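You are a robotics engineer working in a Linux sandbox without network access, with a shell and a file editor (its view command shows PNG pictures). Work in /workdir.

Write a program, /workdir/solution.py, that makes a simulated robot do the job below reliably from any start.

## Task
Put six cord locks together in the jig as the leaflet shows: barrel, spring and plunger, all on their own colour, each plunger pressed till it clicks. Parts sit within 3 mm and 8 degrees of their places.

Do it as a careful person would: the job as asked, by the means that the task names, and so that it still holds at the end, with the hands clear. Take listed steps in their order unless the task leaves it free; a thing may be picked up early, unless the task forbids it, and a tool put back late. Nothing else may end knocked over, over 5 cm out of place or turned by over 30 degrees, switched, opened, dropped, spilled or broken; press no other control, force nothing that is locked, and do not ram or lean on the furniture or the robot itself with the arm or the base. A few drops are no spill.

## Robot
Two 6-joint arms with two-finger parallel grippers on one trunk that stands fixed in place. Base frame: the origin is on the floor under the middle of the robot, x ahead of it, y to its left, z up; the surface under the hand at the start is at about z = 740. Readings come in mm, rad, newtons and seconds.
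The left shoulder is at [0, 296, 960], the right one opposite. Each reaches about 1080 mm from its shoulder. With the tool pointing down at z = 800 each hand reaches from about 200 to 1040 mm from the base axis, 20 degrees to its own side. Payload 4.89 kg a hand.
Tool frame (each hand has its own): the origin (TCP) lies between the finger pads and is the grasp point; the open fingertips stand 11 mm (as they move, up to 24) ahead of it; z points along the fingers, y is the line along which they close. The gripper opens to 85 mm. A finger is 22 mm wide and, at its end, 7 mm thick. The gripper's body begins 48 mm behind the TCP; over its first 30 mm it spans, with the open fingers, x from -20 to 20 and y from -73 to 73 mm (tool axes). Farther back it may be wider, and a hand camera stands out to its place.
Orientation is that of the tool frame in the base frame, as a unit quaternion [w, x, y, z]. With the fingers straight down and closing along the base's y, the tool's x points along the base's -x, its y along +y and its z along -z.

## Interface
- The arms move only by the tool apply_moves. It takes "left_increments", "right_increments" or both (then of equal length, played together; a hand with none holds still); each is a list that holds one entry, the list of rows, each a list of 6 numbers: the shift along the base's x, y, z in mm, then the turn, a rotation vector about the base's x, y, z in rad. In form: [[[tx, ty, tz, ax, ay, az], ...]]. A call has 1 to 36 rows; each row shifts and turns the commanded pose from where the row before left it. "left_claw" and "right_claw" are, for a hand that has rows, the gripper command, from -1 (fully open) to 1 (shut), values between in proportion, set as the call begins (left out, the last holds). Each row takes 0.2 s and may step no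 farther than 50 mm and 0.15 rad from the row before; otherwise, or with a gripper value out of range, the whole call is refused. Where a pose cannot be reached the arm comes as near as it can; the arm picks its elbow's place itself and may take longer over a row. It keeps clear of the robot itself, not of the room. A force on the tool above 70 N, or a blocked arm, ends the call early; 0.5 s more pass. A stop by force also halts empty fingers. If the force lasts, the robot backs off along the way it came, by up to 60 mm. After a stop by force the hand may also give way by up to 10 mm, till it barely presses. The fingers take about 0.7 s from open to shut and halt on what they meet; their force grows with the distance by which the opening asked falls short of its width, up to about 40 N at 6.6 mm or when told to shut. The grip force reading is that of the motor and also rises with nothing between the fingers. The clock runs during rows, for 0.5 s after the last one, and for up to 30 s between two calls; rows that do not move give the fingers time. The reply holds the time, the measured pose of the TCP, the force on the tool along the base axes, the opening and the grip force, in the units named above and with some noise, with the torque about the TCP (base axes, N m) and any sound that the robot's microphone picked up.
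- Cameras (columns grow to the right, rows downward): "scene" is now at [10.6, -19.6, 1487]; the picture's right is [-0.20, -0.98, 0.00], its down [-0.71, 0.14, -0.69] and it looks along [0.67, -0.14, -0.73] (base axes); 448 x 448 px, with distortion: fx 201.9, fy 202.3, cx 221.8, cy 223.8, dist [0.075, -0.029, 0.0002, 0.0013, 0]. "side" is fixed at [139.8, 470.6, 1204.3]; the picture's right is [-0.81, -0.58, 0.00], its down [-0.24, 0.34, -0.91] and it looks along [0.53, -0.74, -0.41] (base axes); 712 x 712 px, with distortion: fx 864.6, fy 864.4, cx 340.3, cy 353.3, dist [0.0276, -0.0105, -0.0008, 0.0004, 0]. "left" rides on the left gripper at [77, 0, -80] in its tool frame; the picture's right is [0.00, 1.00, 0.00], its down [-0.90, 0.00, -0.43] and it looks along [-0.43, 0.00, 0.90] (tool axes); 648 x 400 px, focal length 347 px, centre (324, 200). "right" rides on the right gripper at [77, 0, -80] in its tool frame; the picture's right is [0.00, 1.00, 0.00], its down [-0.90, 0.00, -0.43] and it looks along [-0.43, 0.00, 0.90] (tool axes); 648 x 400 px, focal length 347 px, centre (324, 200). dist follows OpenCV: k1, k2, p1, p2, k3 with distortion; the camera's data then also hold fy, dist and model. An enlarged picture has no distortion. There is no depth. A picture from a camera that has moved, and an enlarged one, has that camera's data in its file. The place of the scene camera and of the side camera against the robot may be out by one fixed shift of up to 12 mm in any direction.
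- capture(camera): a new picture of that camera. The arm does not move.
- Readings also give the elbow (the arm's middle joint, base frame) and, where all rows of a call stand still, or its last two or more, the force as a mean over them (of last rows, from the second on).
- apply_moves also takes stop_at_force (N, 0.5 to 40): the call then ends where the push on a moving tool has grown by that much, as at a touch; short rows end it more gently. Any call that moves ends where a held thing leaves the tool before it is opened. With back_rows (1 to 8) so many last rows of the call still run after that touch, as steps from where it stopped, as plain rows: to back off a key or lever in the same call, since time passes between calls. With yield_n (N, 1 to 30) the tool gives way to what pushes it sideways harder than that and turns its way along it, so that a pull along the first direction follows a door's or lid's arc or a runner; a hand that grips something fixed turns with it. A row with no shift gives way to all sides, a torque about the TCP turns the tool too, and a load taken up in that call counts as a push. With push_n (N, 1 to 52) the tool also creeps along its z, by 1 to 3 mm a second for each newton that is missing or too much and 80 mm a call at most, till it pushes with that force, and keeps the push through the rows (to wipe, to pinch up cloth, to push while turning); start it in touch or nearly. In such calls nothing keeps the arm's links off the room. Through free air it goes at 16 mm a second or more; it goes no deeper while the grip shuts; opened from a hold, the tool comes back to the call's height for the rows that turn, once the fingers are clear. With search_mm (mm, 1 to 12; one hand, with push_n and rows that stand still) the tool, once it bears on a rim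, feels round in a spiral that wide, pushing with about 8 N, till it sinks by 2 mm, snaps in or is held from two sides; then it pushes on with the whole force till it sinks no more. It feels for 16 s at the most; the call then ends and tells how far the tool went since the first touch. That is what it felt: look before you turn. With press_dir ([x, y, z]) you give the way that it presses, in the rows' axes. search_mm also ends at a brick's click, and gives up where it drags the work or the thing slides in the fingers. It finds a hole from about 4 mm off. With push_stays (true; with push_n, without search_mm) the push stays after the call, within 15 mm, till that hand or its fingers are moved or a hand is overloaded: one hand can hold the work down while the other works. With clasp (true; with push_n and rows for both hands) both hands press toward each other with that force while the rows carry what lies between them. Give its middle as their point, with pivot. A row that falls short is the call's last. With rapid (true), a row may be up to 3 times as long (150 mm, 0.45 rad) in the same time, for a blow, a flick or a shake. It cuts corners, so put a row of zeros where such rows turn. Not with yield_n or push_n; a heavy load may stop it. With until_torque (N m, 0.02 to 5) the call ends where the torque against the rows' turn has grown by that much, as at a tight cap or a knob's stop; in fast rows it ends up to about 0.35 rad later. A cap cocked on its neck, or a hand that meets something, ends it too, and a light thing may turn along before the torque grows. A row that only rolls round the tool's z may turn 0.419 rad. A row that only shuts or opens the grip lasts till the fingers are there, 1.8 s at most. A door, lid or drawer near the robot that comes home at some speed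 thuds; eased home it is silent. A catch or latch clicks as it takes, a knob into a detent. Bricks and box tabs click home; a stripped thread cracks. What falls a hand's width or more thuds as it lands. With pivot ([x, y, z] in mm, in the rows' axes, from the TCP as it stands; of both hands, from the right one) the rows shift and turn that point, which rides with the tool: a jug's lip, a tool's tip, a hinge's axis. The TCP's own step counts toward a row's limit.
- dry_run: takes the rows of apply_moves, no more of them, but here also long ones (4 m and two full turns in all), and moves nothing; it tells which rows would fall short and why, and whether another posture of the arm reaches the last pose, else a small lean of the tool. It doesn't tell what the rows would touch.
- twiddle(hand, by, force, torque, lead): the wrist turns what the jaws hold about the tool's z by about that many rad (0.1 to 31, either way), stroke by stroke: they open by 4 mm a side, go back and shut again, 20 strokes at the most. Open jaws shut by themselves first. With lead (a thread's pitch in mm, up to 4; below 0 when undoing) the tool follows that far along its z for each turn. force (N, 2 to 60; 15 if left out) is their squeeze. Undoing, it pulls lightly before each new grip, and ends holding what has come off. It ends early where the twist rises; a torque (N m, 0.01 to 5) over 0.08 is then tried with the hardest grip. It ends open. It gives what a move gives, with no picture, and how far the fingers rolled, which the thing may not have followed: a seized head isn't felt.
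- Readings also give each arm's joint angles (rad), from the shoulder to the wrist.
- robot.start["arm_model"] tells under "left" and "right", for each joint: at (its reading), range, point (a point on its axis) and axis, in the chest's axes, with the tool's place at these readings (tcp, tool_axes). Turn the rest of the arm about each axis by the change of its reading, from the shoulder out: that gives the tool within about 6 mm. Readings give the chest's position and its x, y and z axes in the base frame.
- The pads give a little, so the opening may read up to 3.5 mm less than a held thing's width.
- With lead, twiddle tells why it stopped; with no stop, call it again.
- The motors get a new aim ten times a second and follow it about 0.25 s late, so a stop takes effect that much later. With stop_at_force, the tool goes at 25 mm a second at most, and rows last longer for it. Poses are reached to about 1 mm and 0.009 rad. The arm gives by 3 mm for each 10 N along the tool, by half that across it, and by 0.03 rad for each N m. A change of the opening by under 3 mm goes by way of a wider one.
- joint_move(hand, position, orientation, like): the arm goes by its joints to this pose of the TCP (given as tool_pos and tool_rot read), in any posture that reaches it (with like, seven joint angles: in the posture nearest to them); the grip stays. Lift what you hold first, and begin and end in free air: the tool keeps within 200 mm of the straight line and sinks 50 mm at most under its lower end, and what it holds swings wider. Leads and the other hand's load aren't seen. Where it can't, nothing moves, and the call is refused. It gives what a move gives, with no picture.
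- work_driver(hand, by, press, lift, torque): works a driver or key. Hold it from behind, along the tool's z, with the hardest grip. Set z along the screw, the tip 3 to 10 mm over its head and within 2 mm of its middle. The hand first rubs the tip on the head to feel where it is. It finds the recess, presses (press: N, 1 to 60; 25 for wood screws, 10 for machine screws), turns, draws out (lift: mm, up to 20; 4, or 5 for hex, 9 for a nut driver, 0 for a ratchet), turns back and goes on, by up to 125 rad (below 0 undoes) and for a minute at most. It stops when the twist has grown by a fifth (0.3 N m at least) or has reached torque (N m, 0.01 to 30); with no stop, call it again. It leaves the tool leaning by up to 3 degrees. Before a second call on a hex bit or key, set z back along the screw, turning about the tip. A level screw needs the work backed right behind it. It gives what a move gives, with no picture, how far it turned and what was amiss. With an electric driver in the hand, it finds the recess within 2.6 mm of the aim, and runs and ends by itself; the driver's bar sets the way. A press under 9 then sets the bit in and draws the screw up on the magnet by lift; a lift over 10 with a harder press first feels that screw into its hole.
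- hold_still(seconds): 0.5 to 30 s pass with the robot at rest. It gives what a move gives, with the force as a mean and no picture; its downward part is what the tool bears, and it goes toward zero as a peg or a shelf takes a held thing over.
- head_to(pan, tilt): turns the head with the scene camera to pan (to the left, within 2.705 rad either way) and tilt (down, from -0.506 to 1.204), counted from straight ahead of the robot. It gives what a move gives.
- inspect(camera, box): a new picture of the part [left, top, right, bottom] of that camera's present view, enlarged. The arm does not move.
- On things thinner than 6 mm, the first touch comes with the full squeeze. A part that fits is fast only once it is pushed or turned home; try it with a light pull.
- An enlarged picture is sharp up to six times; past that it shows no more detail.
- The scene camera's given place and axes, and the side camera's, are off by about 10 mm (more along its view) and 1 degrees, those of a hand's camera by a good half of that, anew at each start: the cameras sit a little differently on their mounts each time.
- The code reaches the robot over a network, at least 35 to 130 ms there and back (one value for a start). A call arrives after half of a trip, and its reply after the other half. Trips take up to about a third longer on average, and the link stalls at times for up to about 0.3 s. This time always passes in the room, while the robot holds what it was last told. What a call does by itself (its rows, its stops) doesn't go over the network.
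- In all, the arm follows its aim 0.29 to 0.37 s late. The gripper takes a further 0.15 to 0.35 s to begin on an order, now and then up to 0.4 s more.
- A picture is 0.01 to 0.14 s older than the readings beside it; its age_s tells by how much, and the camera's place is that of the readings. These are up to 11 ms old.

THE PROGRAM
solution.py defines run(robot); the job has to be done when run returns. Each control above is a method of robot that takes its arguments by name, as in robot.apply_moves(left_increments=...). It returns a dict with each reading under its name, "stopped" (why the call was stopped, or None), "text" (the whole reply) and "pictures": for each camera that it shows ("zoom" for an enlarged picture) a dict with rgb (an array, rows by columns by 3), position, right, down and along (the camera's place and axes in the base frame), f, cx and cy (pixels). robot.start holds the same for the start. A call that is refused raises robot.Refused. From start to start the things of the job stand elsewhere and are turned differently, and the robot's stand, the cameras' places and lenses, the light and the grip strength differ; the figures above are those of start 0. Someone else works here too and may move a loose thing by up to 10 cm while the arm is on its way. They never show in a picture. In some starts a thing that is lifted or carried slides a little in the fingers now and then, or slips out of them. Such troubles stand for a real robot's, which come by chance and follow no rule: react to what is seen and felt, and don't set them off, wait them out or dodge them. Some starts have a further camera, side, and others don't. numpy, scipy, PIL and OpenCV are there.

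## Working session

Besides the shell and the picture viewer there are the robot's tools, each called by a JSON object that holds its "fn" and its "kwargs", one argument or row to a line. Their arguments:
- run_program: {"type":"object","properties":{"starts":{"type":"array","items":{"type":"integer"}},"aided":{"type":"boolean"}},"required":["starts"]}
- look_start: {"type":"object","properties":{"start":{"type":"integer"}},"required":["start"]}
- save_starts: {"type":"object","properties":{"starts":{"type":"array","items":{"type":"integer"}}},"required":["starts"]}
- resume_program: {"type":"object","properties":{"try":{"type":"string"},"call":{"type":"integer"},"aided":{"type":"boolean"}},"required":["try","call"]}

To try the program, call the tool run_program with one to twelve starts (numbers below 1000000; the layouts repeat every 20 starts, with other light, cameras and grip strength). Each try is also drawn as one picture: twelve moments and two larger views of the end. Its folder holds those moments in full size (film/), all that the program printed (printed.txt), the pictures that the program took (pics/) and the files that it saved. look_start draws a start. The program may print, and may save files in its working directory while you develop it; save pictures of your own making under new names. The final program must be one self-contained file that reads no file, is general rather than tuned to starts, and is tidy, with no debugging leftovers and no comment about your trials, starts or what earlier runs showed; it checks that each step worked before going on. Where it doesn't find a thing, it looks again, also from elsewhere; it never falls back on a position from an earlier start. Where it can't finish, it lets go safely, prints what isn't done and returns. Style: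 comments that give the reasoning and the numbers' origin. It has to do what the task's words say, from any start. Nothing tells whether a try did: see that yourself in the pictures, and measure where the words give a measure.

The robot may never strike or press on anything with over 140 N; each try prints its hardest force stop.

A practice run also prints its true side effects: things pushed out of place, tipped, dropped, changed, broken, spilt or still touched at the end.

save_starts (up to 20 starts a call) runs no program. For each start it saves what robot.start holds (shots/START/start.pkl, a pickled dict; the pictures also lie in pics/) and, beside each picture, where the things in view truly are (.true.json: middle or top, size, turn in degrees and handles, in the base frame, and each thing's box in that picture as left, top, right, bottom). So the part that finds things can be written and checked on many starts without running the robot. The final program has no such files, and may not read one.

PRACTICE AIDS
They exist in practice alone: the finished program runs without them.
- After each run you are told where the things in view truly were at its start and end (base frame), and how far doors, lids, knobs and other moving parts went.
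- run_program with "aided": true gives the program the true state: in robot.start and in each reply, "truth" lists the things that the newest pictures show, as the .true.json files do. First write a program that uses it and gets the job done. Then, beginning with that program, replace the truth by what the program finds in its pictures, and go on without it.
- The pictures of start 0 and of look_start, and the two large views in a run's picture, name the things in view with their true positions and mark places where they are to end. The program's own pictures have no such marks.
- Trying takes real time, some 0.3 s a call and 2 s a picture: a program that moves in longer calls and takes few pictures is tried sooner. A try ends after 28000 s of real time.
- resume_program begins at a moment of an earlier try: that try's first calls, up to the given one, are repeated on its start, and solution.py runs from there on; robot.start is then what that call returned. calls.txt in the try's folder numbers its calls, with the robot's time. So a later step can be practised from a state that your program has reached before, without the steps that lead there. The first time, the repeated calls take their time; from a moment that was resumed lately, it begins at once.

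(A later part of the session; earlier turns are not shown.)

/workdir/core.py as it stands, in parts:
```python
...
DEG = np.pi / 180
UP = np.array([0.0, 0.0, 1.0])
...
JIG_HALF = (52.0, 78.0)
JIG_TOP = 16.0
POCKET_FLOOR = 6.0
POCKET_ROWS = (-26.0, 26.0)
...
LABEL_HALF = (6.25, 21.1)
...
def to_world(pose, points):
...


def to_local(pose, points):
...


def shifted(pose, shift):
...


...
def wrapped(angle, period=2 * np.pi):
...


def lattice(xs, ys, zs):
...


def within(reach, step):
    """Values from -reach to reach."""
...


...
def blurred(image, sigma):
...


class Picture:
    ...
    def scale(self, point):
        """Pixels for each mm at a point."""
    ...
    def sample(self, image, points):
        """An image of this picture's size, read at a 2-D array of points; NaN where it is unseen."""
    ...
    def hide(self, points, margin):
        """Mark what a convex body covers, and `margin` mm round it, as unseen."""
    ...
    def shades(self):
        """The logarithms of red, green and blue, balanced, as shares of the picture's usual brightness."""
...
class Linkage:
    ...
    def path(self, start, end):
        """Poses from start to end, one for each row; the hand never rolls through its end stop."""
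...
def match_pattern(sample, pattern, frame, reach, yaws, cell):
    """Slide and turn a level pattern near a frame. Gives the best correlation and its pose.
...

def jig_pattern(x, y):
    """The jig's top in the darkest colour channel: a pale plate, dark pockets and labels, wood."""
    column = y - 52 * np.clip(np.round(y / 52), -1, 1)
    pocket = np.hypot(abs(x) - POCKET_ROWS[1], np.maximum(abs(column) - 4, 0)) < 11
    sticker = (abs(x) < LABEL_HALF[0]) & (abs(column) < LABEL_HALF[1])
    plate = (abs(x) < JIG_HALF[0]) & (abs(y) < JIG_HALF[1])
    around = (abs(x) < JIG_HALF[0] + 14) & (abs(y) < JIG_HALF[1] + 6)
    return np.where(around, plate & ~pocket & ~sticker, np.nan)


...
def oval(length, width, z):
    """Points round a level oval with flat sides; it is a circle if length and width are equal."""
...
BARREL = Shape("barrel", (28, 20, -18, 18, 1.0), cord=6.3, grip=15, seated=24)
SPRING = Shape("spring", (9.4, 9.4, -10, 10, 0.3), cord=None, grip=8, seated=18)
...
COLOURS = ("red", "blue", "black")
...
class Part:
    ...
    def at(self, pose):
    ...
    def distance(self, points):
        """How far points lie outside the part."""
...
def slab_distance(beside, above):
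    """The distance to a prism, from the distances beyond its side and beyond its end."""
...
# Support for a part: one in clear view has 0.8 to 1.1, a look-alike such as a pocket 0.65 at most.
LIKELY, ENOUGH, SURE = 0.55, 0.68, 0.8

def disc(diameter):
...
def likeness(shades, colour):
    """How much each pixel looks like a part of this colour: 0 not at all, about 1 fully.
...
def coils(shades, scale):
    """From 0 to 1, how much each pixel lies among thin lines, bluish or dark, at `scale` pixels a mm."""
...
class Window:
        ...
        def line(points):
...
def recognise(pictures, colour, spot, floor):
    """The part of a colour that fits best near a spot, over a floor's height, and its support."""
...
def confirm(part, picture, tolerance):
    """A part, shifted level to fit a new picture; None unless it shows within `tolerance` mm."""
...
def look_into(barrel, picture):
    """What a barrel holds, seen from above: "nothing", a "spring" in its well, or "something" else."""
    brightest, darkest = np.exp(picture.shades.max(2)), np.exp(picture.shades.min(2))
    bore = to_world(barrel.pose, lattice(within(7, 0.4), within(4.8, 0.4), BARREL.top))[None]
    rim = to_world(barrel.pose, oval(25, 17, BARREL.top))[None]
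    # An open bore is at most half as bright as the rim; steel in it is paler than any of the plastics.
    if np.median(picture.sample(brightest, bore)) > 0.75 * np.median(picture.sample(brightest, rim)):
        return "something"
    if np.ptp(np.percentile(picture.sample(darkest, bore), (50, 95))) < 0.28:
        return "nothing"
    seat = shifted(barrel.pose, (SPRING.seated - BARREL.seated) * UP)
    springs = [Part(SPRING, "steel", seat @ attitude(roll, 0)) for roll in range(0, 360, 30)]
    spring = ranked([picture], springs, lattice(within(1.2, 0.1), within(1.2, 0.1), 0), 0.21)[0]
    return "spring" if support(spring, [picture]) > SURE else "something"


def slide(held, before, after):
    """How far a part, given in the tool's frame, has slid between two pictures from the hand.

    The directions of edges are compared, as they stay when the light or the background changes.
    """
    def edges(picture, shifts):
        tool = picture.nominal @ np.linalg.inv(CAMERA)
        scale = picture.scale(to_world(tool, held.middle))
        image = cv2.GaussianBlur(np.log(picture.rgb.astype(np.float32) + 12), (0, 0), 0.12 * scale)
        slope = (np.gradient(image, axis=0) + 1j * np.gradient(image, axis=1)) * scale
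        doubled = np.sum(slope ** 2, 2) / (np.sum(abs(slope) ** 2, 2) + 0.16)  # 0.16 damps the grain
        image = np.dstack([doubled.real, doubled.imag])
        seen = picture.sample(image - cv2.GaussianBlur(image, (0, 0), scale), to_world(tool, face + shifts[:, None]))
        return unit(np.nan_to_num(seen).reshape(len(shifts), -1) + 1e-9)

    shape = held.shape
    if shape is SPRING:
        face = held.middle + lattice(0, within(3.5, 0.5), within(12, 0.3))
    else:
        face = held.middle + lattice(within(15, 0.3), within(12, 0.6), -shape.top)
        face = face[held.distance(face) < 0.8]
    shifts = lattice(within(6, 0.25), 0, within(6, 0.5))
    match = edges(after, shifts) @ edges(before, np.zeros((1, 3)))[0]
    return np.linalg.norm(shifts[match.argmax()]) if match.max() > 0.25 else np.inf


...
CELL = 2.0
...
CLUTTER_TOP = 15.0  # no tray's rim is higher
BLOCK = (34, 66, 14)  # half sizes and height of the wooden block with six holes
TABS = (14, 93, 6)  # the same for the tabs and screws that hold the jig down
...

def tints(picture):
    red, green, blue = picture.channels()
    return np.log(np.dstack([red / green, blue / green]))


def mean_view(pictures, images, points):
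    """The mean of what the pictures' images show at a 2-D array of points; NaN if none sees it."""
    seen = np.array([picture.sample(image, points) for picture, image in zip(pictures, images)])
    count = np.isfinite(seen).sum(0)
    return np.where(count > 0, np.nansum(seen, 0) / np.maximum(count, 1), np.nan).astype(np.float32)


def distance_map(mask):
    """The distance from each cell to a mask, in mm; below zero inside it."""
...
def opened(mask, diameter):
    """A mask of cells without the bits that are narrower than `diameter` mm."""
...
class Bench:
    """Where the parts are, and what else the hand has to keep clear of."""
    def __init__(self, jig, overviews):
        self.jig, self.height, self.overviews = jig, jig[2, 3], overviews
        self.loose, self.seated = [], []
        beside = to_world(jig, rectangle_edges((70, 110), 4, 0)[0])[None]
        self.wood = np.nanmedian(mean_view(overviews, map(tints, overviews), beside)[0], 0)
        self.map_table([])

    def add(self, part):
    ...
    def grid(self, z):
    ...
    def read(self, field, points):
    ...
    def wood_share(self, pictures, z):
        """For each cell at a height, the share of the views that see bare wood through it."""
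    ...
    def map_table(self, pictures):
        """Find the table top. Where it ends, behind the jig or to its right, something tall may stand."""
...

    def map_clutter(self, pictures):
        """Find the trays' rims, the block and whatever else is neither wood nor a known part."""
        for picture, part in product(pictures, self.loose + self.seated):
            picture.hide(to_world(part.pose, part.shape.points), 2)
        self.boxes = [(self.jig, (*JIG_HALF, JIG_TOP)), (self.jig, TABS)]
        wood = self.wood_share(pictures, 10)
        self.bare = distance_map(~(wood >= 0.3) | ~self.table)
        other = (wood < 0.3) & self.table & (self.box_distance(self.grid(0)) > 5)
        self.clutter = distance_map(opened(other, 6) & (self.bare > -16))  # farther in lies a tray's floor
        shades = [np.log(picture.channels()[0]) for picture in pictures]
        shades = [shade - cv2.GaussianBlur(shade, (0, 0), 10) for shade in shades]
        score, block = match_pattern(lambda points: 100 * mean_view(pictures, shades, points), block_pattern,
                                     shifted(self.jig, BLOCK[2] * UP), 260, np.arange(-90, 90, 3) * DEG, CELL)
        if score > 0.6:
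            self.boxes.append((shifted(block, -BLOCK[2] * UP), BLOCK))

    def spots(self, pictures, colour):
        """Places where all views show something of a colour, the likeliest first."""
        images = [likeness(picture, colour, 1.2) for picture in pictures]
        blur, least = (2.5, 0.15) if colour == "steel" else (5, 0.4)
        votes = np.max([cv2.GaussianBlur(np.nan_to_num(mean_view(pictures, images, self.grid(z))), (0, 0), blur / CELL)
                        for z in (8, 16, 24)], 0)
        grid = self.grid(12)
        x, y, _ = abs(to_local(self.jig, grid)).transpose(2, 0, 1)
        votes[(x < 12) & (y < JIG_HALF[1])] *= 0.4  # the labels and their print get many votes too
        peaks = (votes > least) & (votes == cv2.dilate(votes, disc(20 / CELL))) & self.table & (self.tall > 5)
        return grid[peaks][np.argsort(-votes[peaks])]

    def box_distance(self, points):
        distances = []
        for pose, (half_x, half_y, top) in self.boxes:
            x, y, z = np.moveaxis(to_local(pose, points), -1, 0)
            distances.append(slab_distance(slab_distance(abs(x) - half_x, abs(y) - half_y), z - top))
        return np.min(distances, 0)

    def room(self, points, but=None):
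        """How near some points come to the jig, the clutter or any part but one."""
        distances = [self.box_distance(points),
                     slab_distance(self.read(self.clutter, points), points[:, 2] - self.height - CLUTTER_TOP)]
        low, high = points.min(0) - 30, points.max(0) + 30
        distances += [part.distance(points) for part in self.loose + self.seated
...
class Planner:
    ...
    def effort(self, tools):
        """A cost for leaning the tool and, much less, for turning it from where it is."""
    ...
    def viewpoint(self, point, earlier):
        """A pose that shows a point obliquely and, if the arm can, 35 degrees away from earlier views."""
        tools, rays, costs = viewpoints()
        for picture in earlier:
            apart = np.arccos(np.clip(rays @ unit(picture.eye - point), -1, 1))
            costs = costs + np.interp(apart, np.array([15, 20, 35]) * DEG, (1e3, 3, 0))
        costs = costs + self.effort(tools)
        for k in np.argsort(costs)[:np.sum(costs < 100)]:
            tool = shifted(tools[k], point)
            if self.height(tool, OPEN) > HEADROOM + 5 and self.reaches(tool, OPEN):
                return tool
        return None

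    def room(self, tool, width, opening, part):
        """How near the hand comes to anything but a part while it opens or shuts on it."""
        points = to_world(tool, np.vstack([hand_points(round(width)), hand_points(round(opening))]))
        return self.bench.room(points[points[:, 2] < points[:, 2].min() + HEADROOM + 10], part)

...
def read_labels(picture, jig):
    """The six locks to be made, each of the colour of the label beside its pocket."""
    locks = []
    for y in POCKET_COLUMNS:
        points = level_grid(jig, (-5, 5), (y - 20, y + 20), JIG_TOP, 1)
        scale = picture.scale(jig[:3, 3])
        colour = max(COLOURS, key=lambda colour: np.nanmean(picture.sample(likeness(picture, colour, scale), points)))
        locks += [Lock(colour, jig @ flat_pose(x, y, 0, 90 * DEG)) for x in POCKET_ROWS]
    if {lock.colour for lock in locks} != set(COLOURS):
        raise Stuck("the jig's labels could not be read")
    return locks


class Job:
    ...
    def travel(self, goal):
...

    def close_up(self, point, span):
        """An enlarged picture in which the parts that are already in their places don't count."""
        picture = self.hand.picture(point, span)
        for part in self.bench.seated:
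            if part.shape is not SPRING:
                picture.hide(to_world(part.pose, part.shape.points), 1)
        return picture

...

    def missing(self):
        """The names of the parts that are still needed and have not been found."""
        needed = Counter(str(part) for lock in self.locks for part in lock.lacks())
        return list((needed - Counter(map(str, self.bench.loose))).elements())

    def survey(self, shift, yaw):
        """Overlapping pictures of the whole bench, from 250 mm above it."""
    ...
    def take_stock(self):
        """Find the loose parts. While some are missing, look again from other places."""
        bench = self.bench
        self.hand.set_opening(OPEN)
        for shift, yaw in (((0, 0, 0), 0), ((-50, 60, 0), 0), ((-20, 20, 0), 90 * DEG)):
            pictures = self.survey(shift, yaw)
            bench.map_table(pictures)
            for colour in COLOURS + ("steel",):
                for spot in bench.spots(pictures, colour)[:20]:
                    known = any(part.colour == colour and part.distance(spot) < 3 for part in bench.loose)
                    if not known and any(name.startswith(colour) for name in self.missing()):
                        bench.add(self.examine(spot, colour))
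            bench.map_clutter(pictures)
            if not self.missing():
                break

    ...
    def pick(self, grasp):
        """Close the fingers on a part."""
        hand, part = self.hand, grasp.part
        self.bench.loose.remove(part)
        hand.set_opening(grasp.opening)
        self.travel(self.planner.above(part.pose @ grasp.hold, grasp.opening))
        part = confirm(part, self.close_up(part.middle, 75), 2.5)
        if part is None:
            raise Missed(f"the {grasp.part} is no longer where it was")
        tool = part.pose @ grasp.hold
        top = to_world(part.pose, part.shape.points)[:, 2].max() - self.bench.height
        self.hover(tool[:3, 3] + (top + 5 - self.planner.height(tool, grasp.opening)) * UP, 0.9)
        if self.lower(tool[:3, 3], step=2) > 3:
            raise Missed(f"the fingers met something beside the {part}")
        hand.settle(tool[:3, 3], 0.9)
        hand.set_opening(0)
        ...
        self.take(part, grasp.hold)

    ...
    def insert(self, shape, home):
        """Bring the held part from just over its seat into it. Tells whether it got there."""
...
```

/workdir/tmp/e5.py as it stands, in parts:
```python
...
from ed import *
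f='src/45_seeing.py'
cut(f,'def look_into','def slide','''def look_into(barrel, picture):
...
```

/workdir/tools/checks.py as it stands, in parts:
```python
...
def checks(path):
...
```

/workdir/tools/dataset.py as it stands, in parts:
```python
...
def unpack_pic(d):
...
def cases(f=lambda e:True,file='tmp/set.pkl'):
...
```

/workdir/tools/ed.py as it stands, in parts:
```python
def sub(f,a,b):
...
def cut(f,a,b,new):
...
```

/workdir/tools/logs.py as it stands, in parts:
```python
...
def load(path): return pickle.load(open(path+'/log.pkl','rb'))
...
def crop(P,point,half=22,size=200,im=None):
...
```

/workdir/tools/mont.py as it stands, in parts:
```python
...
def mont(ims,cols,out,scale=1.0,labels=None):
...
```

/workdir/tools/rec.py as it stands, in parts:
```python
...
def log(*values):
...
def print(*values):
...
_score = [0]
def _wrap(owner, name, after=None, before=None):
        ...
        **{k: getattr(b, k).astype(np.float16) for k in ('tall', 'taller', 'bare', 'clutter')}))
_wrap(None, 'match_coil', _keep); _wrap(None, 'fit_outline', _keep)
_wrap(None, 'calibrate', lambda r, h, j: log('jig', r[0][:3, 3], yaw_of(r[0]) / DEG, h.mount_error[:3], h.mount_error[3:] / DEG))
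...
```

View /workdir/tmp/b1.png

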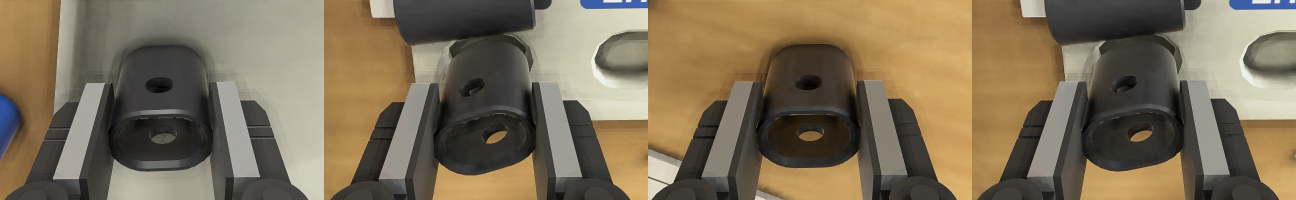

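```bash
cd /workdir; cat > tmp/e6.py <<'E'
import sys; sys.path.insert(0,'tools')
from ed import *
f='src/45_seeing.py'
cut(f,'    if np.ptp(np.percentile(picture.sample(darkest','def slide','''    usual, pale = np.percentile(picture.sample(darkest, bore), (50, 95))
    if pale - usual < 0.3:
        return "nothing"
    # A spring in its well shows its whole top coil as a pale ring in the middle; a leaning one doesn't.
    coil = oval(8.4, 8.4, SPRING.seated - BARREL.seated + 9)
    rings = picture.sample(darkest, to_world(barrel.pose, coil + lattice(within(1.2, 0.2), within(1.2, 0.2), 0)[:, None]))
    return "spring" if np.percentile(rings, 15, axis=1).max() > (usual + pale) / 2 else "something"


''')
sub(f,'= 0.55, 0.68, 0.8','= 0.5, 0.68, 0.8')
f='src/50_bench.py'
cut(f,'def tints','def mean_view','''def tints(picture):
    return picture.shades[..., ::2] - picture.shades[..., 1:2]


''')
sub(f,'''        self.map_table([])
''','''        self.boxes = [(jig, (*JIG_HALF, JIG_TOP)), (jig, TABS)]
        x, y, _ = abs(to_local(jig, self.grid(0))).transpose(2, 0, 1)
        self.usual = dict.fromkeys(COLOURS + ("steel",), (x < 12) & (y < JIG_HALF[1]))  # the labels and their print
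        self.map_table([])
        self.clutter = np.full(self.table.shape, 100.0)
''')
cut(f,'    def map_clutter',None,'''    def map_clutter(self, pictures):
        """Find the trays' rims, the block and whatever else is neither wood nor a known part."""
        for picture, part in product(pictures, self.loose):
            picture.hide(to_world(part.pose, part.shape.points), 2)
        self.usual = {colour: cv2.dilate(self.votes(pictures, colour), disc(3)) for colour in self.usual}
        del self.boxes[2:]
        wood = self.wood_share(pictures, 10)
        self.bare = distance_map(~(wood >= 0.3) | ~self.table)
        other = (wood < 0.3) & self.table & (self.box_distance(self.grid(0)) > 5)
        self.clutter = distance_map(opened(other, 6) & (self.bare > -16))  # farther in lies a tray's floor
        details = [picture.shades[..., 0] - blurred(picture.shades[..., 0], 10) for picture in pictures]
        score, block = match_pattern(lambda points: 100 * mean_view(pictures, details, points), block_pattern,
                                     shifted(self.jig, BLOCK[2] * UP), 260, np.arange(-90, 90, 3) * DEG, CELL)
        if score > 0.6:
            self.boxes.append((shifted(block, -BLOCK[2] * UP), BLOCK))

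    def votes(self, pictures, colour):
        """For each cell, how much the views agree that something of a colour is there."""
        if colour == "steel":  # seen from 250 mm, at about 1.2 pixels a mm
            images, sigma = [2.7 * coils(picture.shades, 1.2) for picture in pictures], 2.5
        else:
            images, sigma = [likeness(picture.shades, colour) for picture in pictures], 5
        return np.max([blurred(np.nan_to_num(mean_view(pictures, images, self.grid(z))), sigma / CELL)
                       for z in (8, 16, 24)], 0)

    def spots(self, pictures, colour):
        """Places that show something of a colour; first those where the last survey showed no such thing."""
        votes = self.votes(pictures, colour)
        news = votes - 0.6 * self.usual[colour]
        peaks = (votes > 0.4) & (news == cv2.dilate(news, disc(20 / CELL))) & self.table & (self.tall > 5)
        return self.grid(14)[peaks][np.argsort(-news[peaks])]

    def box_distance(self, points):
        distances = []
        for pose, (half_x, half_y, top) in self.boxes:
            x, y, z = np.moveaxis(to_local(pose, points), -1, 0)
            distances.append(slab_distance(slab_distance(abs(x) - half_x, abs(y) - half_y), z - top))
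        return np.min(distances, 0)

    def solid_distance(self, points):
        """How far points lie outside the block and the jig, with its pockets left out."""
        local = to_local(self.jig, points)
        return np.maximum(self.box_distance(points), np.minimum(-pocket_distance(*local.T[:2]).T, local[..., 2] - POCKET_FLOOR))

    def room(self, points, but=()):
        """How near each of some points comes to the jig, the clutter or a part, leaving out some parts."""
        distances = [self.solid_distance(points),
                     slab_distance(self.read(self.clutter, points), points[:, 2] - self.height - CLUTTER_TOP)]
        low, high = points.min(0) - 30, points.max(0) + 30
        distances += [part.distance(points) for part in self.loose + self.seated
                      if part not in but and np.all((low < part.middle) & (part.middle < high))]
        return np.min(distances, 0)
''')
f='src/30_jig.py'
cut(f,'def jig_pattern','    plate =','''def pocket_distance(x, y):
    """How far places on the jig lie outside the nearest pocket, an oval of 28.4 by 20.4."""
    column = y - 52 * np.clip(np.round(y / 52), -1, 1)
    return np.hypot(abs(x) - POCKET_ROWS[1], np.maximum(abs(column) - 4, 0)) - 10.2


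def jig_pattern(x, y):
    """The jig's top in the darkest colour channel: a pale plate, dark pockets and labels, wood."""
    pocket = pocket_distance(x, y) < 0.8
    sticker = (abs(x) < LABEL_HALF[0]) & (abs(wrapped(y, 52)) < LABEL_HALF[1])
''')
f='src/60_plan.py'
sub(f,'''        costs = costs + self.effort(tools)
''','''        # Whatever stands within 10 mm of the line of sight may hide something of a part there.
        there = [part for part in self.bench.loose if part.distance(point) < 3]
        clear = np.min([self.bench.room(point + length * rays, there) for length in (22, 30, 40, 52)], 0)
        costs = costs + self.effort(tools) + np.clip(10 - clear, 0, 15) / 3
''')
sub(f,'HEADROOM + 10], part)','HEADROOM + 10], [part]).min()')
f='src/70_job.py'
sub(f,'''        scale = picture.scale(jig[:3, 3])
        colour = max(COLOURS, key=lambda colour: np.nanmean(picture.sample(likeness(picture, colour, scale), points)))
''','''        shades = picture.sample(picture.shades, points)
        colour = max(COLOURS, key=lambda colour: np.nanmean(likeness(shades, colour)))
''')
cut(f,'    def close_up','    def missing','''    def close_up(self, point, colour):
        """An enlarged picture without the seated parts that hide, or could pass for, a part at a point."""
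        picture = self.hand.picture(point, 70 if colour == "steel" else 105)
        for part in self.bench.seated:
            nearer = np.linalg.norm((part.middle - picture.eye)[:2]) < np.linalg.norm((point - picture.eye)[:2])
            if part.shape is not SPRING and (nearer or part.colour == colour):
                picture.hide(to_world(part.pose, part.shape.points), 1)
        return picture

    def examine(self, spot, colour):
        """The part of a colour at a spot, from two close views or, in doubt, four; None if there is none."""
        bench, pictures, part, share = self.bench, [], None, 0.0
        while len(pictures) < 2 or len(pictures) < 4 and LIKELY < share < SURE:
            tool = self.planner.viewpoint(spot, pictures)
            if tool is None:
                break
            self.travel(tool)
            pictures.append(self.close_up(spot, colour))
            if len(pictures) % 2 == 0:
                part, share = recognise(pictures, colour, spot, bench.height)
        if share < ENOUGH or bench.solid_distance(to_world(part.pose, part.shape.points)).min() < -3:
            return None
        # The table's height is known better than a part's; all other floors are at least 4 mm higher.
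        gap = part.foot - bench.height
        return part.at(shifted(part.pose, -gap * UP)) if gap < 2 else part

''')
sub(f,'self.close_up(part.middle, 75)','self.close_up(part.middle, part.colour)')
sub(f,'for colour in COLOURS + ("steel",):','for colour in bench.usual:')
f='tools/rec.py'
sub(f,"_wrap(None, 'match_coil', _keep); _wrap(None, 'fit_outline', _keep)","_wrap(None, 'support', lambda r, *a: _score.append(r)); _wrap(None, 'recognise', lambda r, P, *a: len(P) > 2 and log('  4 views', r[0], r[1]))")
E
python3 tmp/e6.py; tools/build.sh tools/rec.py; cat tools/state.py; cat > tmp/q1.py <<'E'
import sys; sys.path.insert(0,'tools')
from dataset import *
from core import *
f=sorted(glob.glob('runs/019_*/survey.pkl')+glob.glob('runs/020_*/survey.pkl')); print(f); s=pickle.load(open(f[0],'rb')); print(type(s), s.keys() if isinstance(s,dict) else [type(x) for x in s])
E
python3 tmp/q1.py; grep -n "survey" tmp/x3.py
```

```text
from logs import *
import core as c
def state(path, call=None):
    S=pickle.load(open(path+'/states.pkl','rb')); L=load(path)
    k=max(k for k in S if call is None or k<=call); s=pickle.loads(S[k])
    class R: start=unpack(L[0][2])
    hand=c.Hand(R); hand.reply=[r for _,_,r in L[:k] if 'right_tool_rot' in r][-1]; hand.mount_error=s['mount']; hand.balance=s['balance']
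    b=c.Bench.__new__(c.Bench); b.jig=s['jig']; b.height=b.jig[2,3]; b.boxes=s['boxes']; b.wood=s['wood']; b.table=s['table']
    for n in ('tall','taller','bare','clutter'): setattr(b,n,s[n].astype(float))
    sh={x.name:x for x in c.STEPS}
    b.loose=[c.Part(sh[n],col,p) for n,col,p in s['loose']]
    job=c.Job.__new__(c.Job); job.hand=hand; job.bench=b; job.held=None; job.locks=[c.Lock(*l) for l in s['locks']]; job.record(job.locks[0],job.locks[0].has)
    job.planner=c.Planner(hand,b); job.L=L
    return job
['runs/019_start100/survey.pkl', 'runs/019_start101/survey.pkl', 'runs/020_start102/survey.pkl', 'runs/020_start104/survey.pkl', 'runs/020_start106/survey.pkl', 'runs/020_start107/survey.pkl', 'runs/020_start112/survey.pkl', 'runs/020_start116/survey.pkl', 'runs/020_start117/survey.pkl', 'runs/020_start118/survey.pkl', 'runs/020_start119/survey.pkl', 'runs/020_start125/survey.pkl']
<class 'dict'> dict_keys(['pics', 'truth', 'seated'])
49:    survey = job.survey((0, 0, 0), 0); job.travel(tool_pose(to_world(bench.jig, (-60, 0, 260)), 0))
50:    _pickle.dump(out, open('exam.pkl', 'wb')); _pickle.dump(dict(pics=[_pack_pic(P) for P in survey], truth=_truth(job), seated=[(p.shape.name, p.colour, p.pose) for p in bench.seated]), open('survey.pkl', 'wb'))
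```

```bash
cd /workdir; cat > tmp/q2.py <<'E'
import sys; sys.path.insert(0,'tools')
from dataset import *
from core import *
from state import state
for f in sorted(glob.glob('runs/019_*/survey.pkl')+glob.glob('runs/020_*/survey.pkl')):
    path=f[:-11]; s=pickle.load(open(f,'rb')); e=pickle.load(open(path+'/exam.pkl','rb'))[0]
    pics=[unpack_pic(d) for d in s['pics']]
    b=Bench(e['jig'],pics); b.table[:]=True; b.tall[:]=100; b.table[np.isnan(mean_view(pics,[P.shades[...,0] for P in pics],b.grid(0)))]=False
    T=list(s['truth'].values()) if isinstance(s['truth'],dict) else s['truth']
    T=[t for t in T if t['name'] in('lock barrel','barrel spring','oval plunger') and t['centre'][2]>700 and all(np.hypot(*(np.array(t['centre'])-p[2][:3,3])[:2])>5 for p in s['seated'])]
    hit=set(); line=[]
    for c in b.usual:
        sp=b.spots(pics,c)[:20]; o=''
        for p in sp:
            m=[k for k,t in enumerate(T) if ('spring' in t['name'])==(c=='steel') and np.hypot(*(np.array(t['centre'])-p)[:2])<(7 if c=='steel' else 16)]
            o+='.' if not m else 'X'; hit|=set(m)
        line.append(o)
    print(path[5:],' '.join(line),'missed',[(t['name'][-6:],t['centre'],t['tilt']) for k,t in enumerate(T) if k not in hit],flush=True)
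E
python3 tmp/q2.py 2>&1 | tail -14
```

```text
019_start100 .XXXX XXX... .X.X................ ..XXXXX.....X....... missed []
019_start101 X.XXX... .X... .XXX................ ....XXXX..XX.... missed [('barrel', [718.0, -236.0, 800.0], 0)]
020_start102 .XXXX. X.... X.XX.X.............. ..XX.XX..XX......... missed [('lunger', [694.0, -223.0, 770.0], 0)]
020_start104 .XXXX.. XX.. .X...X.............. .XXXXX.X............ missed []
020_start106 .XXX.. .X... X................... .....X..XXXXX....... missed []
020_start107 .XXXX XX.X.. .XX.....X........... ..XXXXX....X........ missed []
020_start112 .XXXX.. X.X...... X..X................ ....X..XX..X..X.X... missed []
020_start116 .XXX. .XX.. .X.........X........ ...X.XX.X.X......... missed [('spring', [698.0, -196.0, 766.0], 0)]
020_start117 .XXXX... XXX.. XX...X.............. .XXXX...XX.......... missed []
020_start118 .XXXX. XXX...... X.XX................ ..X.XXXX..X......... missed []
020_start119 .XXX.X XX... .XX................. ..XXX..X.X.X........ missed []
020_start125 X.XXX.. XX..... .X.X................ ..XXX...XXX..... missed []
```

{"fn": "run_program", "kwargs": {
  "starts": [7,15],
  "aided": true
}}

```text
start 7: the program ran to its end; ended at 2263 s after 903 calls; force stops 0; side effects: none; picture: runs/021_start7/film.png
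truly, at the start (base frame, mm): lock barrel middle [706.0, -105.0, 758.0], turned 177.0 degrees; barrel spring middle [556.0, -314.0, 750.0], turned -75.0 degrees; lock barrel middle [435.0, -116.0, 758.0], turned -71.0 degrees; barrel spring middle [404.0, -165.0, 750.0], turned 143.0 degrees; lock barrel middle [504.0, -49.0, 762.0], turned 170.0 degrees; barrel spring middle [406.0, -51.0, 750.0], turned -39.0 degrees; lock barrel middle [415.0, 5.0, 758.0], turned -180.0 degrees; barrel spring middle [681.0, -146.0, 750.0], turned 6.0 degrees; lock barrel middle [650.0, 103.0, 758.0], turned -106.0 degrees; barrel spring middle [545.0, -129.0, 750.0], turned 160.0 degrees; lock barrel middle [494.0, 64.0, 762.0], turned -11.0 degrees; barrel spring middle [513.0, -129.0, 750.0], turned -46.0 degrees; oval plunger middle [699.0, -251.0, 754.0], turned -129.0 degrees; oval plunger middle [704.0, -493.0, 754.0], turned -27.0 degrees; oval plunger middle [419.0, -357.0, 754.0], turned 140.0 degrees; oval plunger middle [665.0, -338.0, 754.0], turned -35.0 degrees
truly, at the end (base frame, mm): lock barrel middle [569.0, -178.0, 764.0], turned 90.0 degrees; barrel spring middle [568.0, -282.0, 758.0], turned -85.0 degrees; lock barrel middle [569.0, -230.0, 764.0], turned -90.0 degrees; barrel spring middle [569.0, -179.0, 758.0], turned 144.0 degrees; lock barrel middle [569.0, -282.0, 764.0], turned 90.0 degrees; barrel spring middle [621.0, -179.0, 758.0], turned -17.0 degrees; lock barrel middle [621.0, -178.0, 764.0], turned 90.0 degrees; barrel spring middle [569.0, -230.0, 758.0], turned 39.0 degrees; lock barrel middle [621.0, -230.0, 764.0], turned -90.0 degrees; barrel spring middle [621.0, -282.0, 758.0], turned 146.0 degrees; lock barrel middle [621.0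, -282.0, 764.0], turned -90.0 degrees; barrel spring middle [621.0, -231.0, 758.0], turned -27.0 degrees; oval plunger middle [569.0, -178.0, 783.0], turned -91.0 degrees; oval plunger middle [621.0, -230.0, 783.0], turned -90.0 degrees; oval plunger middle [621.0, -282.0, 783.0], turned 91.0 degrees; oval plunger middle [621.0, -178.0, 783.0], turned -89.0 degrees
419 Looking again, as the steel spring is not in its place.
904 All six cord locks are put together.

start 15: the program ran to its end; ended at 1147 s after 641 calls; force stops 0; side effects: none; picture: runs/021_start15/film.png
truly, at the start (base frame, mm): lock barrel middle [676.0, 81.0, 762.0], turned -15.0 degrees; barrel spring middle [573.0, -445.0, 750.0], turned 54.0 degrees; lock barrel middle [558.0, -28.0, 758.0], turned 130.0 degrees; barrel spring middle [752.0, -263.0, 754.0], turned 25.0 degrees; lock barrel middle [857.0, -202.0, 758.0], turned 48.0 degrees; barrel spring middle [555.0, -85.0, 750.0], turned -37.0 degrees; lock barrel middle [541.0, 86.0, 758.0], turned -156.0 degrees; barrel spring middle [630.0, -292.0, 750.0], turned 141.0 degrees; lock barrel middle [860.0, 34.0, 758.0], turned -110.0 degrees; barrel spring middle [517.0, -355.0, 750.0], turned 12.0 degrees; lock barrel middle [635.0, -69.0, 758.0], turned -53.0 degrees; barrel spring middle [574.0, -275.0, 750.0], turned 173.0 degrees; oval plunger middle [609.0, -527.0, 754.0], turned 130.0 degrees; oval plunger middle [899.0, -465.0, 754.0], turned 129.0 degrees; oval plunger middle [535.0, -242.0, 754.0], turned -42.0 degrees; oval plunger middle [624.0, -351.0, 758.0], turned -57.0 degrees
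truly, at the end (base frame, mm): lock barrel middle [719.0, -128.0, 764.0], turned -90.0 degrees; barrel spring middle [771.0, -128.0, 758.0], turned 95.0 degrees; lock barrel middle [719.0, -180.0, 764.0], turned 90.0 degrees; barrel spring middle [719.0, -231.0, 758.0], turned 34.0 degrees; lock barrel middle [719.0, -232.0, 764.0], turned 89.0 degrees; barrel spring middle [770.0, -180.0, 758.0], turned -13.0 degrees; lock barrel middle [771.0, -128.0, 764.0], turned -90.0 degrees; barrel spring middle [771.0, -232.0, 758.0], turned 160.0 degrees; lock barrel middle [771.0, -180.0, 764.0], turned -90.0 degrees; barrel spring middle [719.0, -128.0, 758.0], turned 32.0 degrees; lock barrel middle [771.0, -232.0, 764.0], turned -90.0 degrees; barrel spring middle [719.0, -179.0, 758.0], turned -165.0 degrees; oval plunger middle [771.0, -128.0, 783.0], turned 90.0 degrees; oval plunger middle [771.0, -180.0, 783.0], turned 90.0 degrees; oval plunger middle [719.0, -232.0, 783.0], turned -90.0 degrees; oval plunger middle [719.0, -128.0, 783.0], turned -90.0 degrees
278 Looking again, as the steel spring is no longer where it was.
490 The black plunger has slid in the fingers and is taken afresh.
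642 All six cord locks are put together.
```

```bash
cd /workdir; grep -n -E "None|PRINT|stock|4 views|uncover|STOP|HEARD" runs/021_start7/dev.txt | cut -d: -f2- | cut -c1-110 | head -60; grep -B8 -m1 "PRINT" runs/021_start7/dev.txt | cut -c1-170
```

```text
55 examine red [438.6 190.0 753.7] -> None 0.57
99 examine black [646.6 268.1 753.7] -> None 0.38
115   4 views steel spring [597.2 -269.3 753.6] t20 y174.8 0.40
115 examine steel [594.9 -275.9 753.7] -> None 0.57
119 examine steel [594.9 -229.9 753.7] -> None 0.51
131   4 views steel spring [592.3 -177.9 763.3] t28 y66.0 0.35
131 examine steel [594.8 -175.9 753.7] -> None 0.74
151 stock [] 18 boxes 3
419   uncover False
419 PRINT Looking again, as the steel spring is not in its place.
467   4 views steel spring [596.4 -226.5 755.8] t90 y-180.0 0.57
467 examine steel [596.9 -223.9 753.7] -> None 0.60
471 examine steel [596.9 -287.9 753.7] -> None 0.41
475 examine steel [594.8 -183.9 753.7] -> None 0.45
479 examine steel [524.8 -90.0 753.7] -> None 0.10
483 examine steel [530.6 260.0 753.7] -> None 0.32
487 examine steel [460.8 -64.0 753.7] -> None 0.16
491 examine steel [652.6 176.1 753.7] -> None 0.27
495 examine steel [580.8 -91.9 753.7] -> None 0.25
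499 examine steel [518.6 172.0 753.7] -> None 0.40
503 examine steel [632.8 -89.9 753.7] -> None 0.26
507 examine steel [648.8 -89.9 753.7] -> None 0.13
511 examine steel [604.8 -91.9 753.7] -> None 0.12
543   4 views steel spring [593.9 -218.8 758.9] t48 y174.2 0.38
543 examine steel [594.9 -225.9 753.7] -> None 0.55
551   4 views steel spring [596.5 -273.3 756.3] t47 y114.8 0.39
551 examine steel [590.9 -279.9 753.7] -> None 0.55
559   4 views steel spring [594.6 -179.5 755.8] t0 y-30.0 0.40
559 examine steel [590.8 -173.9 753.7] -> None 0.67
563 examine steel [586.8 -147.9 753.7] -> None 0.38
567 examine steel [636.8 -177.9 753.7] -> None 0.35
571 examine steel [452.7 48.0 753.7] -> None 0.17
575 examine steel [464.7 -4.0 753.7] -> None 0.17
579 examine steel [464.7 60.0 753.7] -> None 0.23
583 examine steel [592.9 -323.9 753.7] -> None 0.36
587 examine steel [518.6 172.0 753.7] -> None 0.32
591 examine steel [466.8 -58.0 753.7] -> None 0.17
624   4 views steel spring [596.3 -272.1 755.0] t83 y2.9 0.31
624 examine steel [594.9 -265.9 753.7] -> None 0.65
628 examine steel [594.9 -245.9 753.7] -> None 0.45
636   4 views steel spring [593.8 -285.9 748.3] t20 y-73.7 0.45
636 examine steel [594.9 -281.9 753.7] -> None 0.57
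644   4 views steel spring [594.5 -179.5 754.2] t0 y174.0 0.43
644 examine steel [594.8 -173.9 753.7] -> None 0.59
648 examine steel [452.6 268.0 753.7] -> None 0.42
652 examine steel [748.9 -263.8 753.7] -> None 0.27
656 examine steel [343.0 -388.1 753.7] -> None 0.20
660 examine steel [762.8 -93.8 753.7] -> None 0.27
664 examine steel [764.8 -73.8 753.7] -> None 0.24
668 examine steel [339.1 -528.1 753.7] -> None 0.06
672 examine steel [668.8 -59.9 753.7] -> None 0.28
676 examine steel [470.8 -82.0 753.7] -> None 0.24
680 examine steel [337.0 -354.1 753.7] -> None 0.12
684 examine steel [343.0 -456.1 753.7] -> None 0.08
688 examine steel [538.6 258.0 753.7] -> None 0.32
692 examine steel [494.8 -90.0 753.7] -> None 0.26
696 examine steel [518.6 158.0 753.7] -> None 0.43
700 examine steel [516.6 174.0 753.7] -> None 0.39
704 examine steel [594.8 -141.9 753.7] -> None 0.51
704 stock ['steel spring'] 7 boxes 3
392 pick steel spring [406.1 -51.4 749.7] t0 y129.0 lean [0.0 -0.0] hold [0.0 0.0 24.7] 9.40 23.40 to steel spring [620.8 -177.9 785.7] t0 y135.0
395   confirm steel spring [406.1 -51.4 749.7] t0 y129.0 -> [-0.5 0.4 0.0] 1.18
400   held [-0.4 0.0 25.1] 9.50
408   slide 0.00
409   insert True [-0.1 0.2 -3.0] [0.5 0.1 0.1] 9.50 
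413   confirm red barrel [620.8 -177.9 763.7] t0 y90.0 -> [-0.3 -0.3 0.0] 1.12
413   into something 0.00
419   uncover False
419 PRINT Looking again, as the steel spring is not in its place.
```

```bash
cd /workdir; sed -n '/^704 stock/,/into/p' runs/021_start7/dev.txt | cut -c1-170; cat > tmp/v5.py <<'E'
import sys; sys.path.insert(0,'tools')
from checks import *
from core import *
ims=[];lab=[]
for i,lock,P in checks(sys.argv[1]):
    b=confirm(lock.part(BARREL),P,1.5)
    if b is None: continue
    pose=b.pose; dk=np.exp(P.shades.min(2)); br=np.exp(P.shades.max(2))
    bore=to_world(pose,lattice(within(7,0.4),within(4.8,0.4),18))[None]; rim=to_world(pose,oval(25,17,18))[None]; v=P.sample(dk,bore)
    rings=P.sample(dk,to_world(pose,oval(8.4,8.4,3)+lattice(within(1.2,0.2),within(1.2,0.2),0)[:,None])); u,p=np.percentile(v,(50,95))
    t='%d %.2f %.2f %.2f'%(i,np.median(P.sample(br,bore))/np.median(P.sample(br,rim)),p-u,(np.percentile(rings,15,axis=1).max()-u)/(p-u))
    if int(sys.argv[2])<=i<=int(sys.argv[3]): ims.append(crop(P,pose[:3,3]+4*UP,15,200)); lab.append(t)
mont(ims,6,'tmp/b1.png',labels=lab)
E
python3 tmp/v5.py runs/021_start7 340 770
```

```text
704 stock ['steel spring'] 7 boxes 3
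704 pick red barrel [620.5 -178.5 763.7] t0 y91.5 lean [0.0 -0.0] hold [0.0 -0.0 27.2] 20 34 to red barrel [694.8 -179.9 757.7] t0 y91.5
707   confirm red barrel [620.5 -178.5 763.7] t0 y91.5 -> [0.2 -0.3 0.0] 0.94
710   held [0.6 0.0 26.8] 20.30
721 examine red [694.0 -182.8 757.8] -> red barrel [694.4 -181.6 757.7] t0 y93.0 0.87
721 pick red barrel [694.4 -181.6 757.7] t0 y93.0 lean [0.0 -0.0] hold [0.0 0.0 27.2] 20 34 to red barrel [620.8 -177.9 763.7] t0 y90.0
724   confirm red barrel [694.4 -181.6 757.7] t0 y93.0 -> [0.4 -0.3 0.0] 0.89
728   held [0.1 0.0 27.2] 19.90
738   slide 0.00
739   insert True [0.4 -0.3 0.0] [-0.6 1.1 1.5] 19.90 
743   confirm red barrel [620.8 -177.9 763.7] t0 y90.0 -> [0.4 -0.3 0.0] 1.15
743   into spring 0.00
```

View /workdir/tmp/b1.png

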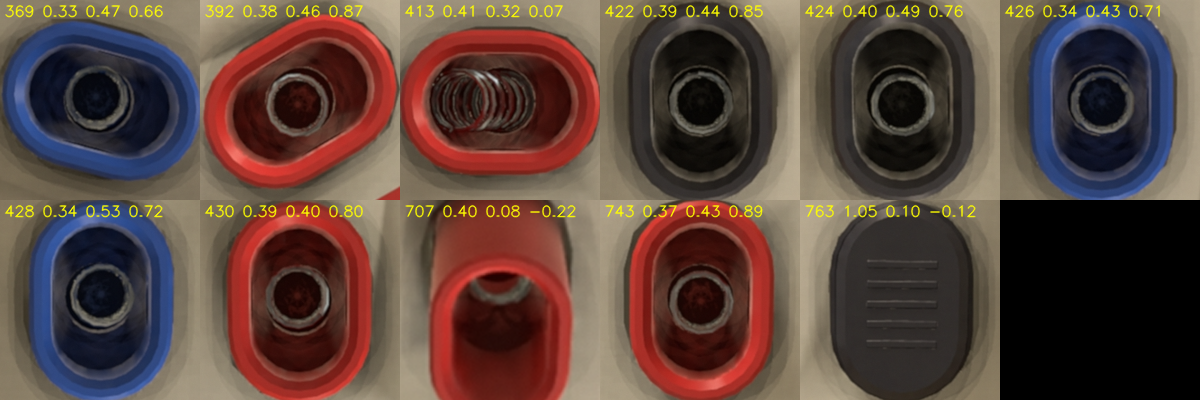

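```bash
cd /workdir; cat > tmp/tr.py <<'E'
import sys; sys.path.insert(0,'tools')
from logs import *
L=load(sys.argv[1]); x,y=map(float,sys.argv[2:4]); a,b=map(int,sys.argv[4:6]); last=None
for i in range(a,min(b,len(L))):
    T=[(t['name'].split()[-1],t['centre'],t.get('tilt'),t.get('yaw')) for t in L[i][2].get('truth',[]) if np.hypot(t['centre'][0]-x,t['centre'][1]-y)<(float(sys.argv[6]) if len(sys.argv)>6 else 14) and t['name'] in('lock barrel','barrel spring','oval plunger')]
    if T and T!=last: print(i+1,L[i][0],L[i][2].get('clock'),T); last=T
E
python3 tmp/tr.py runs/021_start7 621 -178 400 712 | head -20; python3 tmp/look.py runs/021_start7 405 420 2>&1 | cut -c1-200 | head -30
```

```text
401 inspect None [('barrel', [621.0, -178.0, 764.0], 0, 90.0)]
403 apply_moves 755.0 [('spring', [619.0, -178.0, 826.0], 0, -33.0), ('barrel', [621.0, -178.0, 764.0], 0, 90.0)]
404 apply_moves 756.9 [('spring', [623.0, -180.0, 799.0], 0, -33.0), ('barrel', [621.0, -178.0, 764.0], 0, 90.0)]
405 apply_moves 757.7 [('spring', [622.0, -178.0, 797.0], 0, -33.0), ('barrel', [621.0, -178.0, 764.0], 0, 90.0)]
406 apply_moves 758.6 [('spring', [621.0, -177.0, 797.0], 0, -33.0), ('barrel', [621.0, -178.0, 764.0], 0, 90.0)]
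407 apply_moves 759.4 [('spring', [621.0, -178.0, 796.0], 0, -33.0), ('barrel', [621.0, -178.0, 764.0], 0, 90.0)]
409 apply_moves 763.4 [('spring', [621.0, -178.0, 783.0], 0, -33.0), ('barrel', [621.0, -178.0, 764.0], 0, 90.0)]
410 apply_moves 764.7 [('spring', [621.0, -181.0, 762.0], 23, -13.0), ('barrel', [621.0, -178.0, 764.0], 0, 90.0)]
710 apply_moves 1966.8 [('spring', [621.0, -179.0, 759.0], 1, -16.0), ('barrel', [620.0, -178.0, 764.0], 1, 91.0)]
711 apply_moves 1967.9 [('spring', [620.0, -175.0, 820.0], 2, -16.0), ('barrel', [620.0, -175.0, 826.0], 2, 91.0)]
406 apply_moves (1, array([-0.68,  0.41,  0.07])) {} 758.6 [620.7, -177.2, 821.9] [0.5, 0.4, -0.4] 9.5 28.0   []
407 apply_moves (1, array([-0.19, -0.5 , -0.07])) {} 759.4 [620.4, -178.3, 821.1] [-0.5, 0.2, 0.4] 9.5 27.5   []
408 inspect  {'camera': 'right', 'box': [201, 191, 450, 345]} None None None None None   []
409 apply_moves (14, array([  0.03,   0.38, -13.66])) {'stop_at_force': 4} 763.4 [620.3, -177.7, 807.8] [0.5, 0.1, 0.1] 9.5 28.0   []
410 apply_moves (1, array([0., 0., 0.])) {'right_claw': 0.61} 764.7 [620.3, -177.7, 807.7] [0.2, -0.1, -0.3] 17.1 0.0   []
411 apply_moves (2, array([ 0.  ,  0.  , 44.27])) {} 765.7 [619.8, -178.5, 850.0] [0.6, 0.3, -0.7] 17.1 0.0   []
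412 apply_moves (5, array([50.76,  0.58, -2.54])) {} 767.4 [670.8, -175.5, 849.9] [-0.1, 0.4, -0.3] 17.1 0.0   []
413 inspect  {'camera': 'right', 'box': [239, 106, 401, 206]} None None None None None   []
414 apply_moves (1, array([0., 0., 0.])) {'right_claw': 0.09} 768.9 [670.8, -175.5, 849.9] [-0.1, 0.2, 0.2] 39.2 0.0   []
415 apply_moves (17, array([-49.96,  -2.42,   0.33])) {} 772.9 [621.3, -180.0, 848.8] [-0.4, 0.7, -0.9] 39.2 0.0   []
416 apply_moves (21, array([ -0.46,   2.08, -41.36])) {'stop_at_force': 4} 777.8 [622.3, -177.4, 807.1] [-0.4, 0.1, 0.1] 39.2 0.0   []
417 apply_moves (1, array([0., 0., 0.])) {'right_claw': 1.0} 779.2 [622.3, -177.5, 807.1] [-0.1, -0.2, 0.5] 0.0 21.2   []
418 apply_moves (1, array([0., 0., 0.])) {'right_claw': 0.83} 780.5 [622.3, -177.5, 807.1] [-0.4, 0.7, 0.2] 8.1 0.0   []
419 apply_moves (2, array([ 0.  ,  0.  , 44.87])) {} 781.5 [622.5, -175.4, 853.1] [0.1, -0.7, -0.4] 8.1 0.1   []
420 apply_moves (1, array([0., 0., 0.])) {'right_claw': 0.64} 782.8 [622.5, -175.3, 853.2] [-0.4, -0.3, -0.1] 14.9 0.1   []
```

```bash
cd /workdir; cat > tmp/p9.py <<'E'
import sys,time,cProfile,pstats; sys.path.insert(0,'tools')
from dataset import *
from core import *
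cv2.setNumThreads(1)
for e in cases(lambda e:e['kind']=='neg'):
    if e['i'] in(408,379):
        pr=cProfile.Profile(); pr.enable(); r=recognise(e['pics'],e['colour'],e['spot'],e['jig'][2,3]); pr.disable(); print(e['colour'],r[1])
        s=pstats.Stats(pr).stats; print(sum(v[2] for v in s.values()),[(k[2][:30],v[0],round(v[2],2),round(v[3],2)) for k,v in sorted(s.items(),key=lambda kv:-kv[1][2])[:7]])
E
python3 tmp/p9.py
```

```text
black 0.6693142962455749
9.915602442 [('<matchTemplate>', 1928, 5.47, 5.47), ('<GaussianBlur>', 6434, 0.82, 0.82), ("<method 'reduce' of 'numpy.ufu", 9357, 0.73, 0.73), ('gradient', 2094, 0.24, 0.31), ('pixels', 12376, 0.23, 0.35), ('traits', 2094, 0.21, 1.4), ('sketch', 1944, 0.21, 2.42)]
steel 0.5631525230407715
12.14417875 [('<matchTemplate>', 1448, 8.4, 8.4), ('<GaussianBlur>', 4994, 0.92, 0.92), ("<method 'reduce' of 'numpy.ufu", 6975, 0.48, 0.48), ('<polylines>', 1464, 0.44, 0.44), ('traits', 1614, 0.28, 1.83), ('gradient', 1614, 0.27, 0.34), ('sketch', 1464, 0.12, 2.12)]
```

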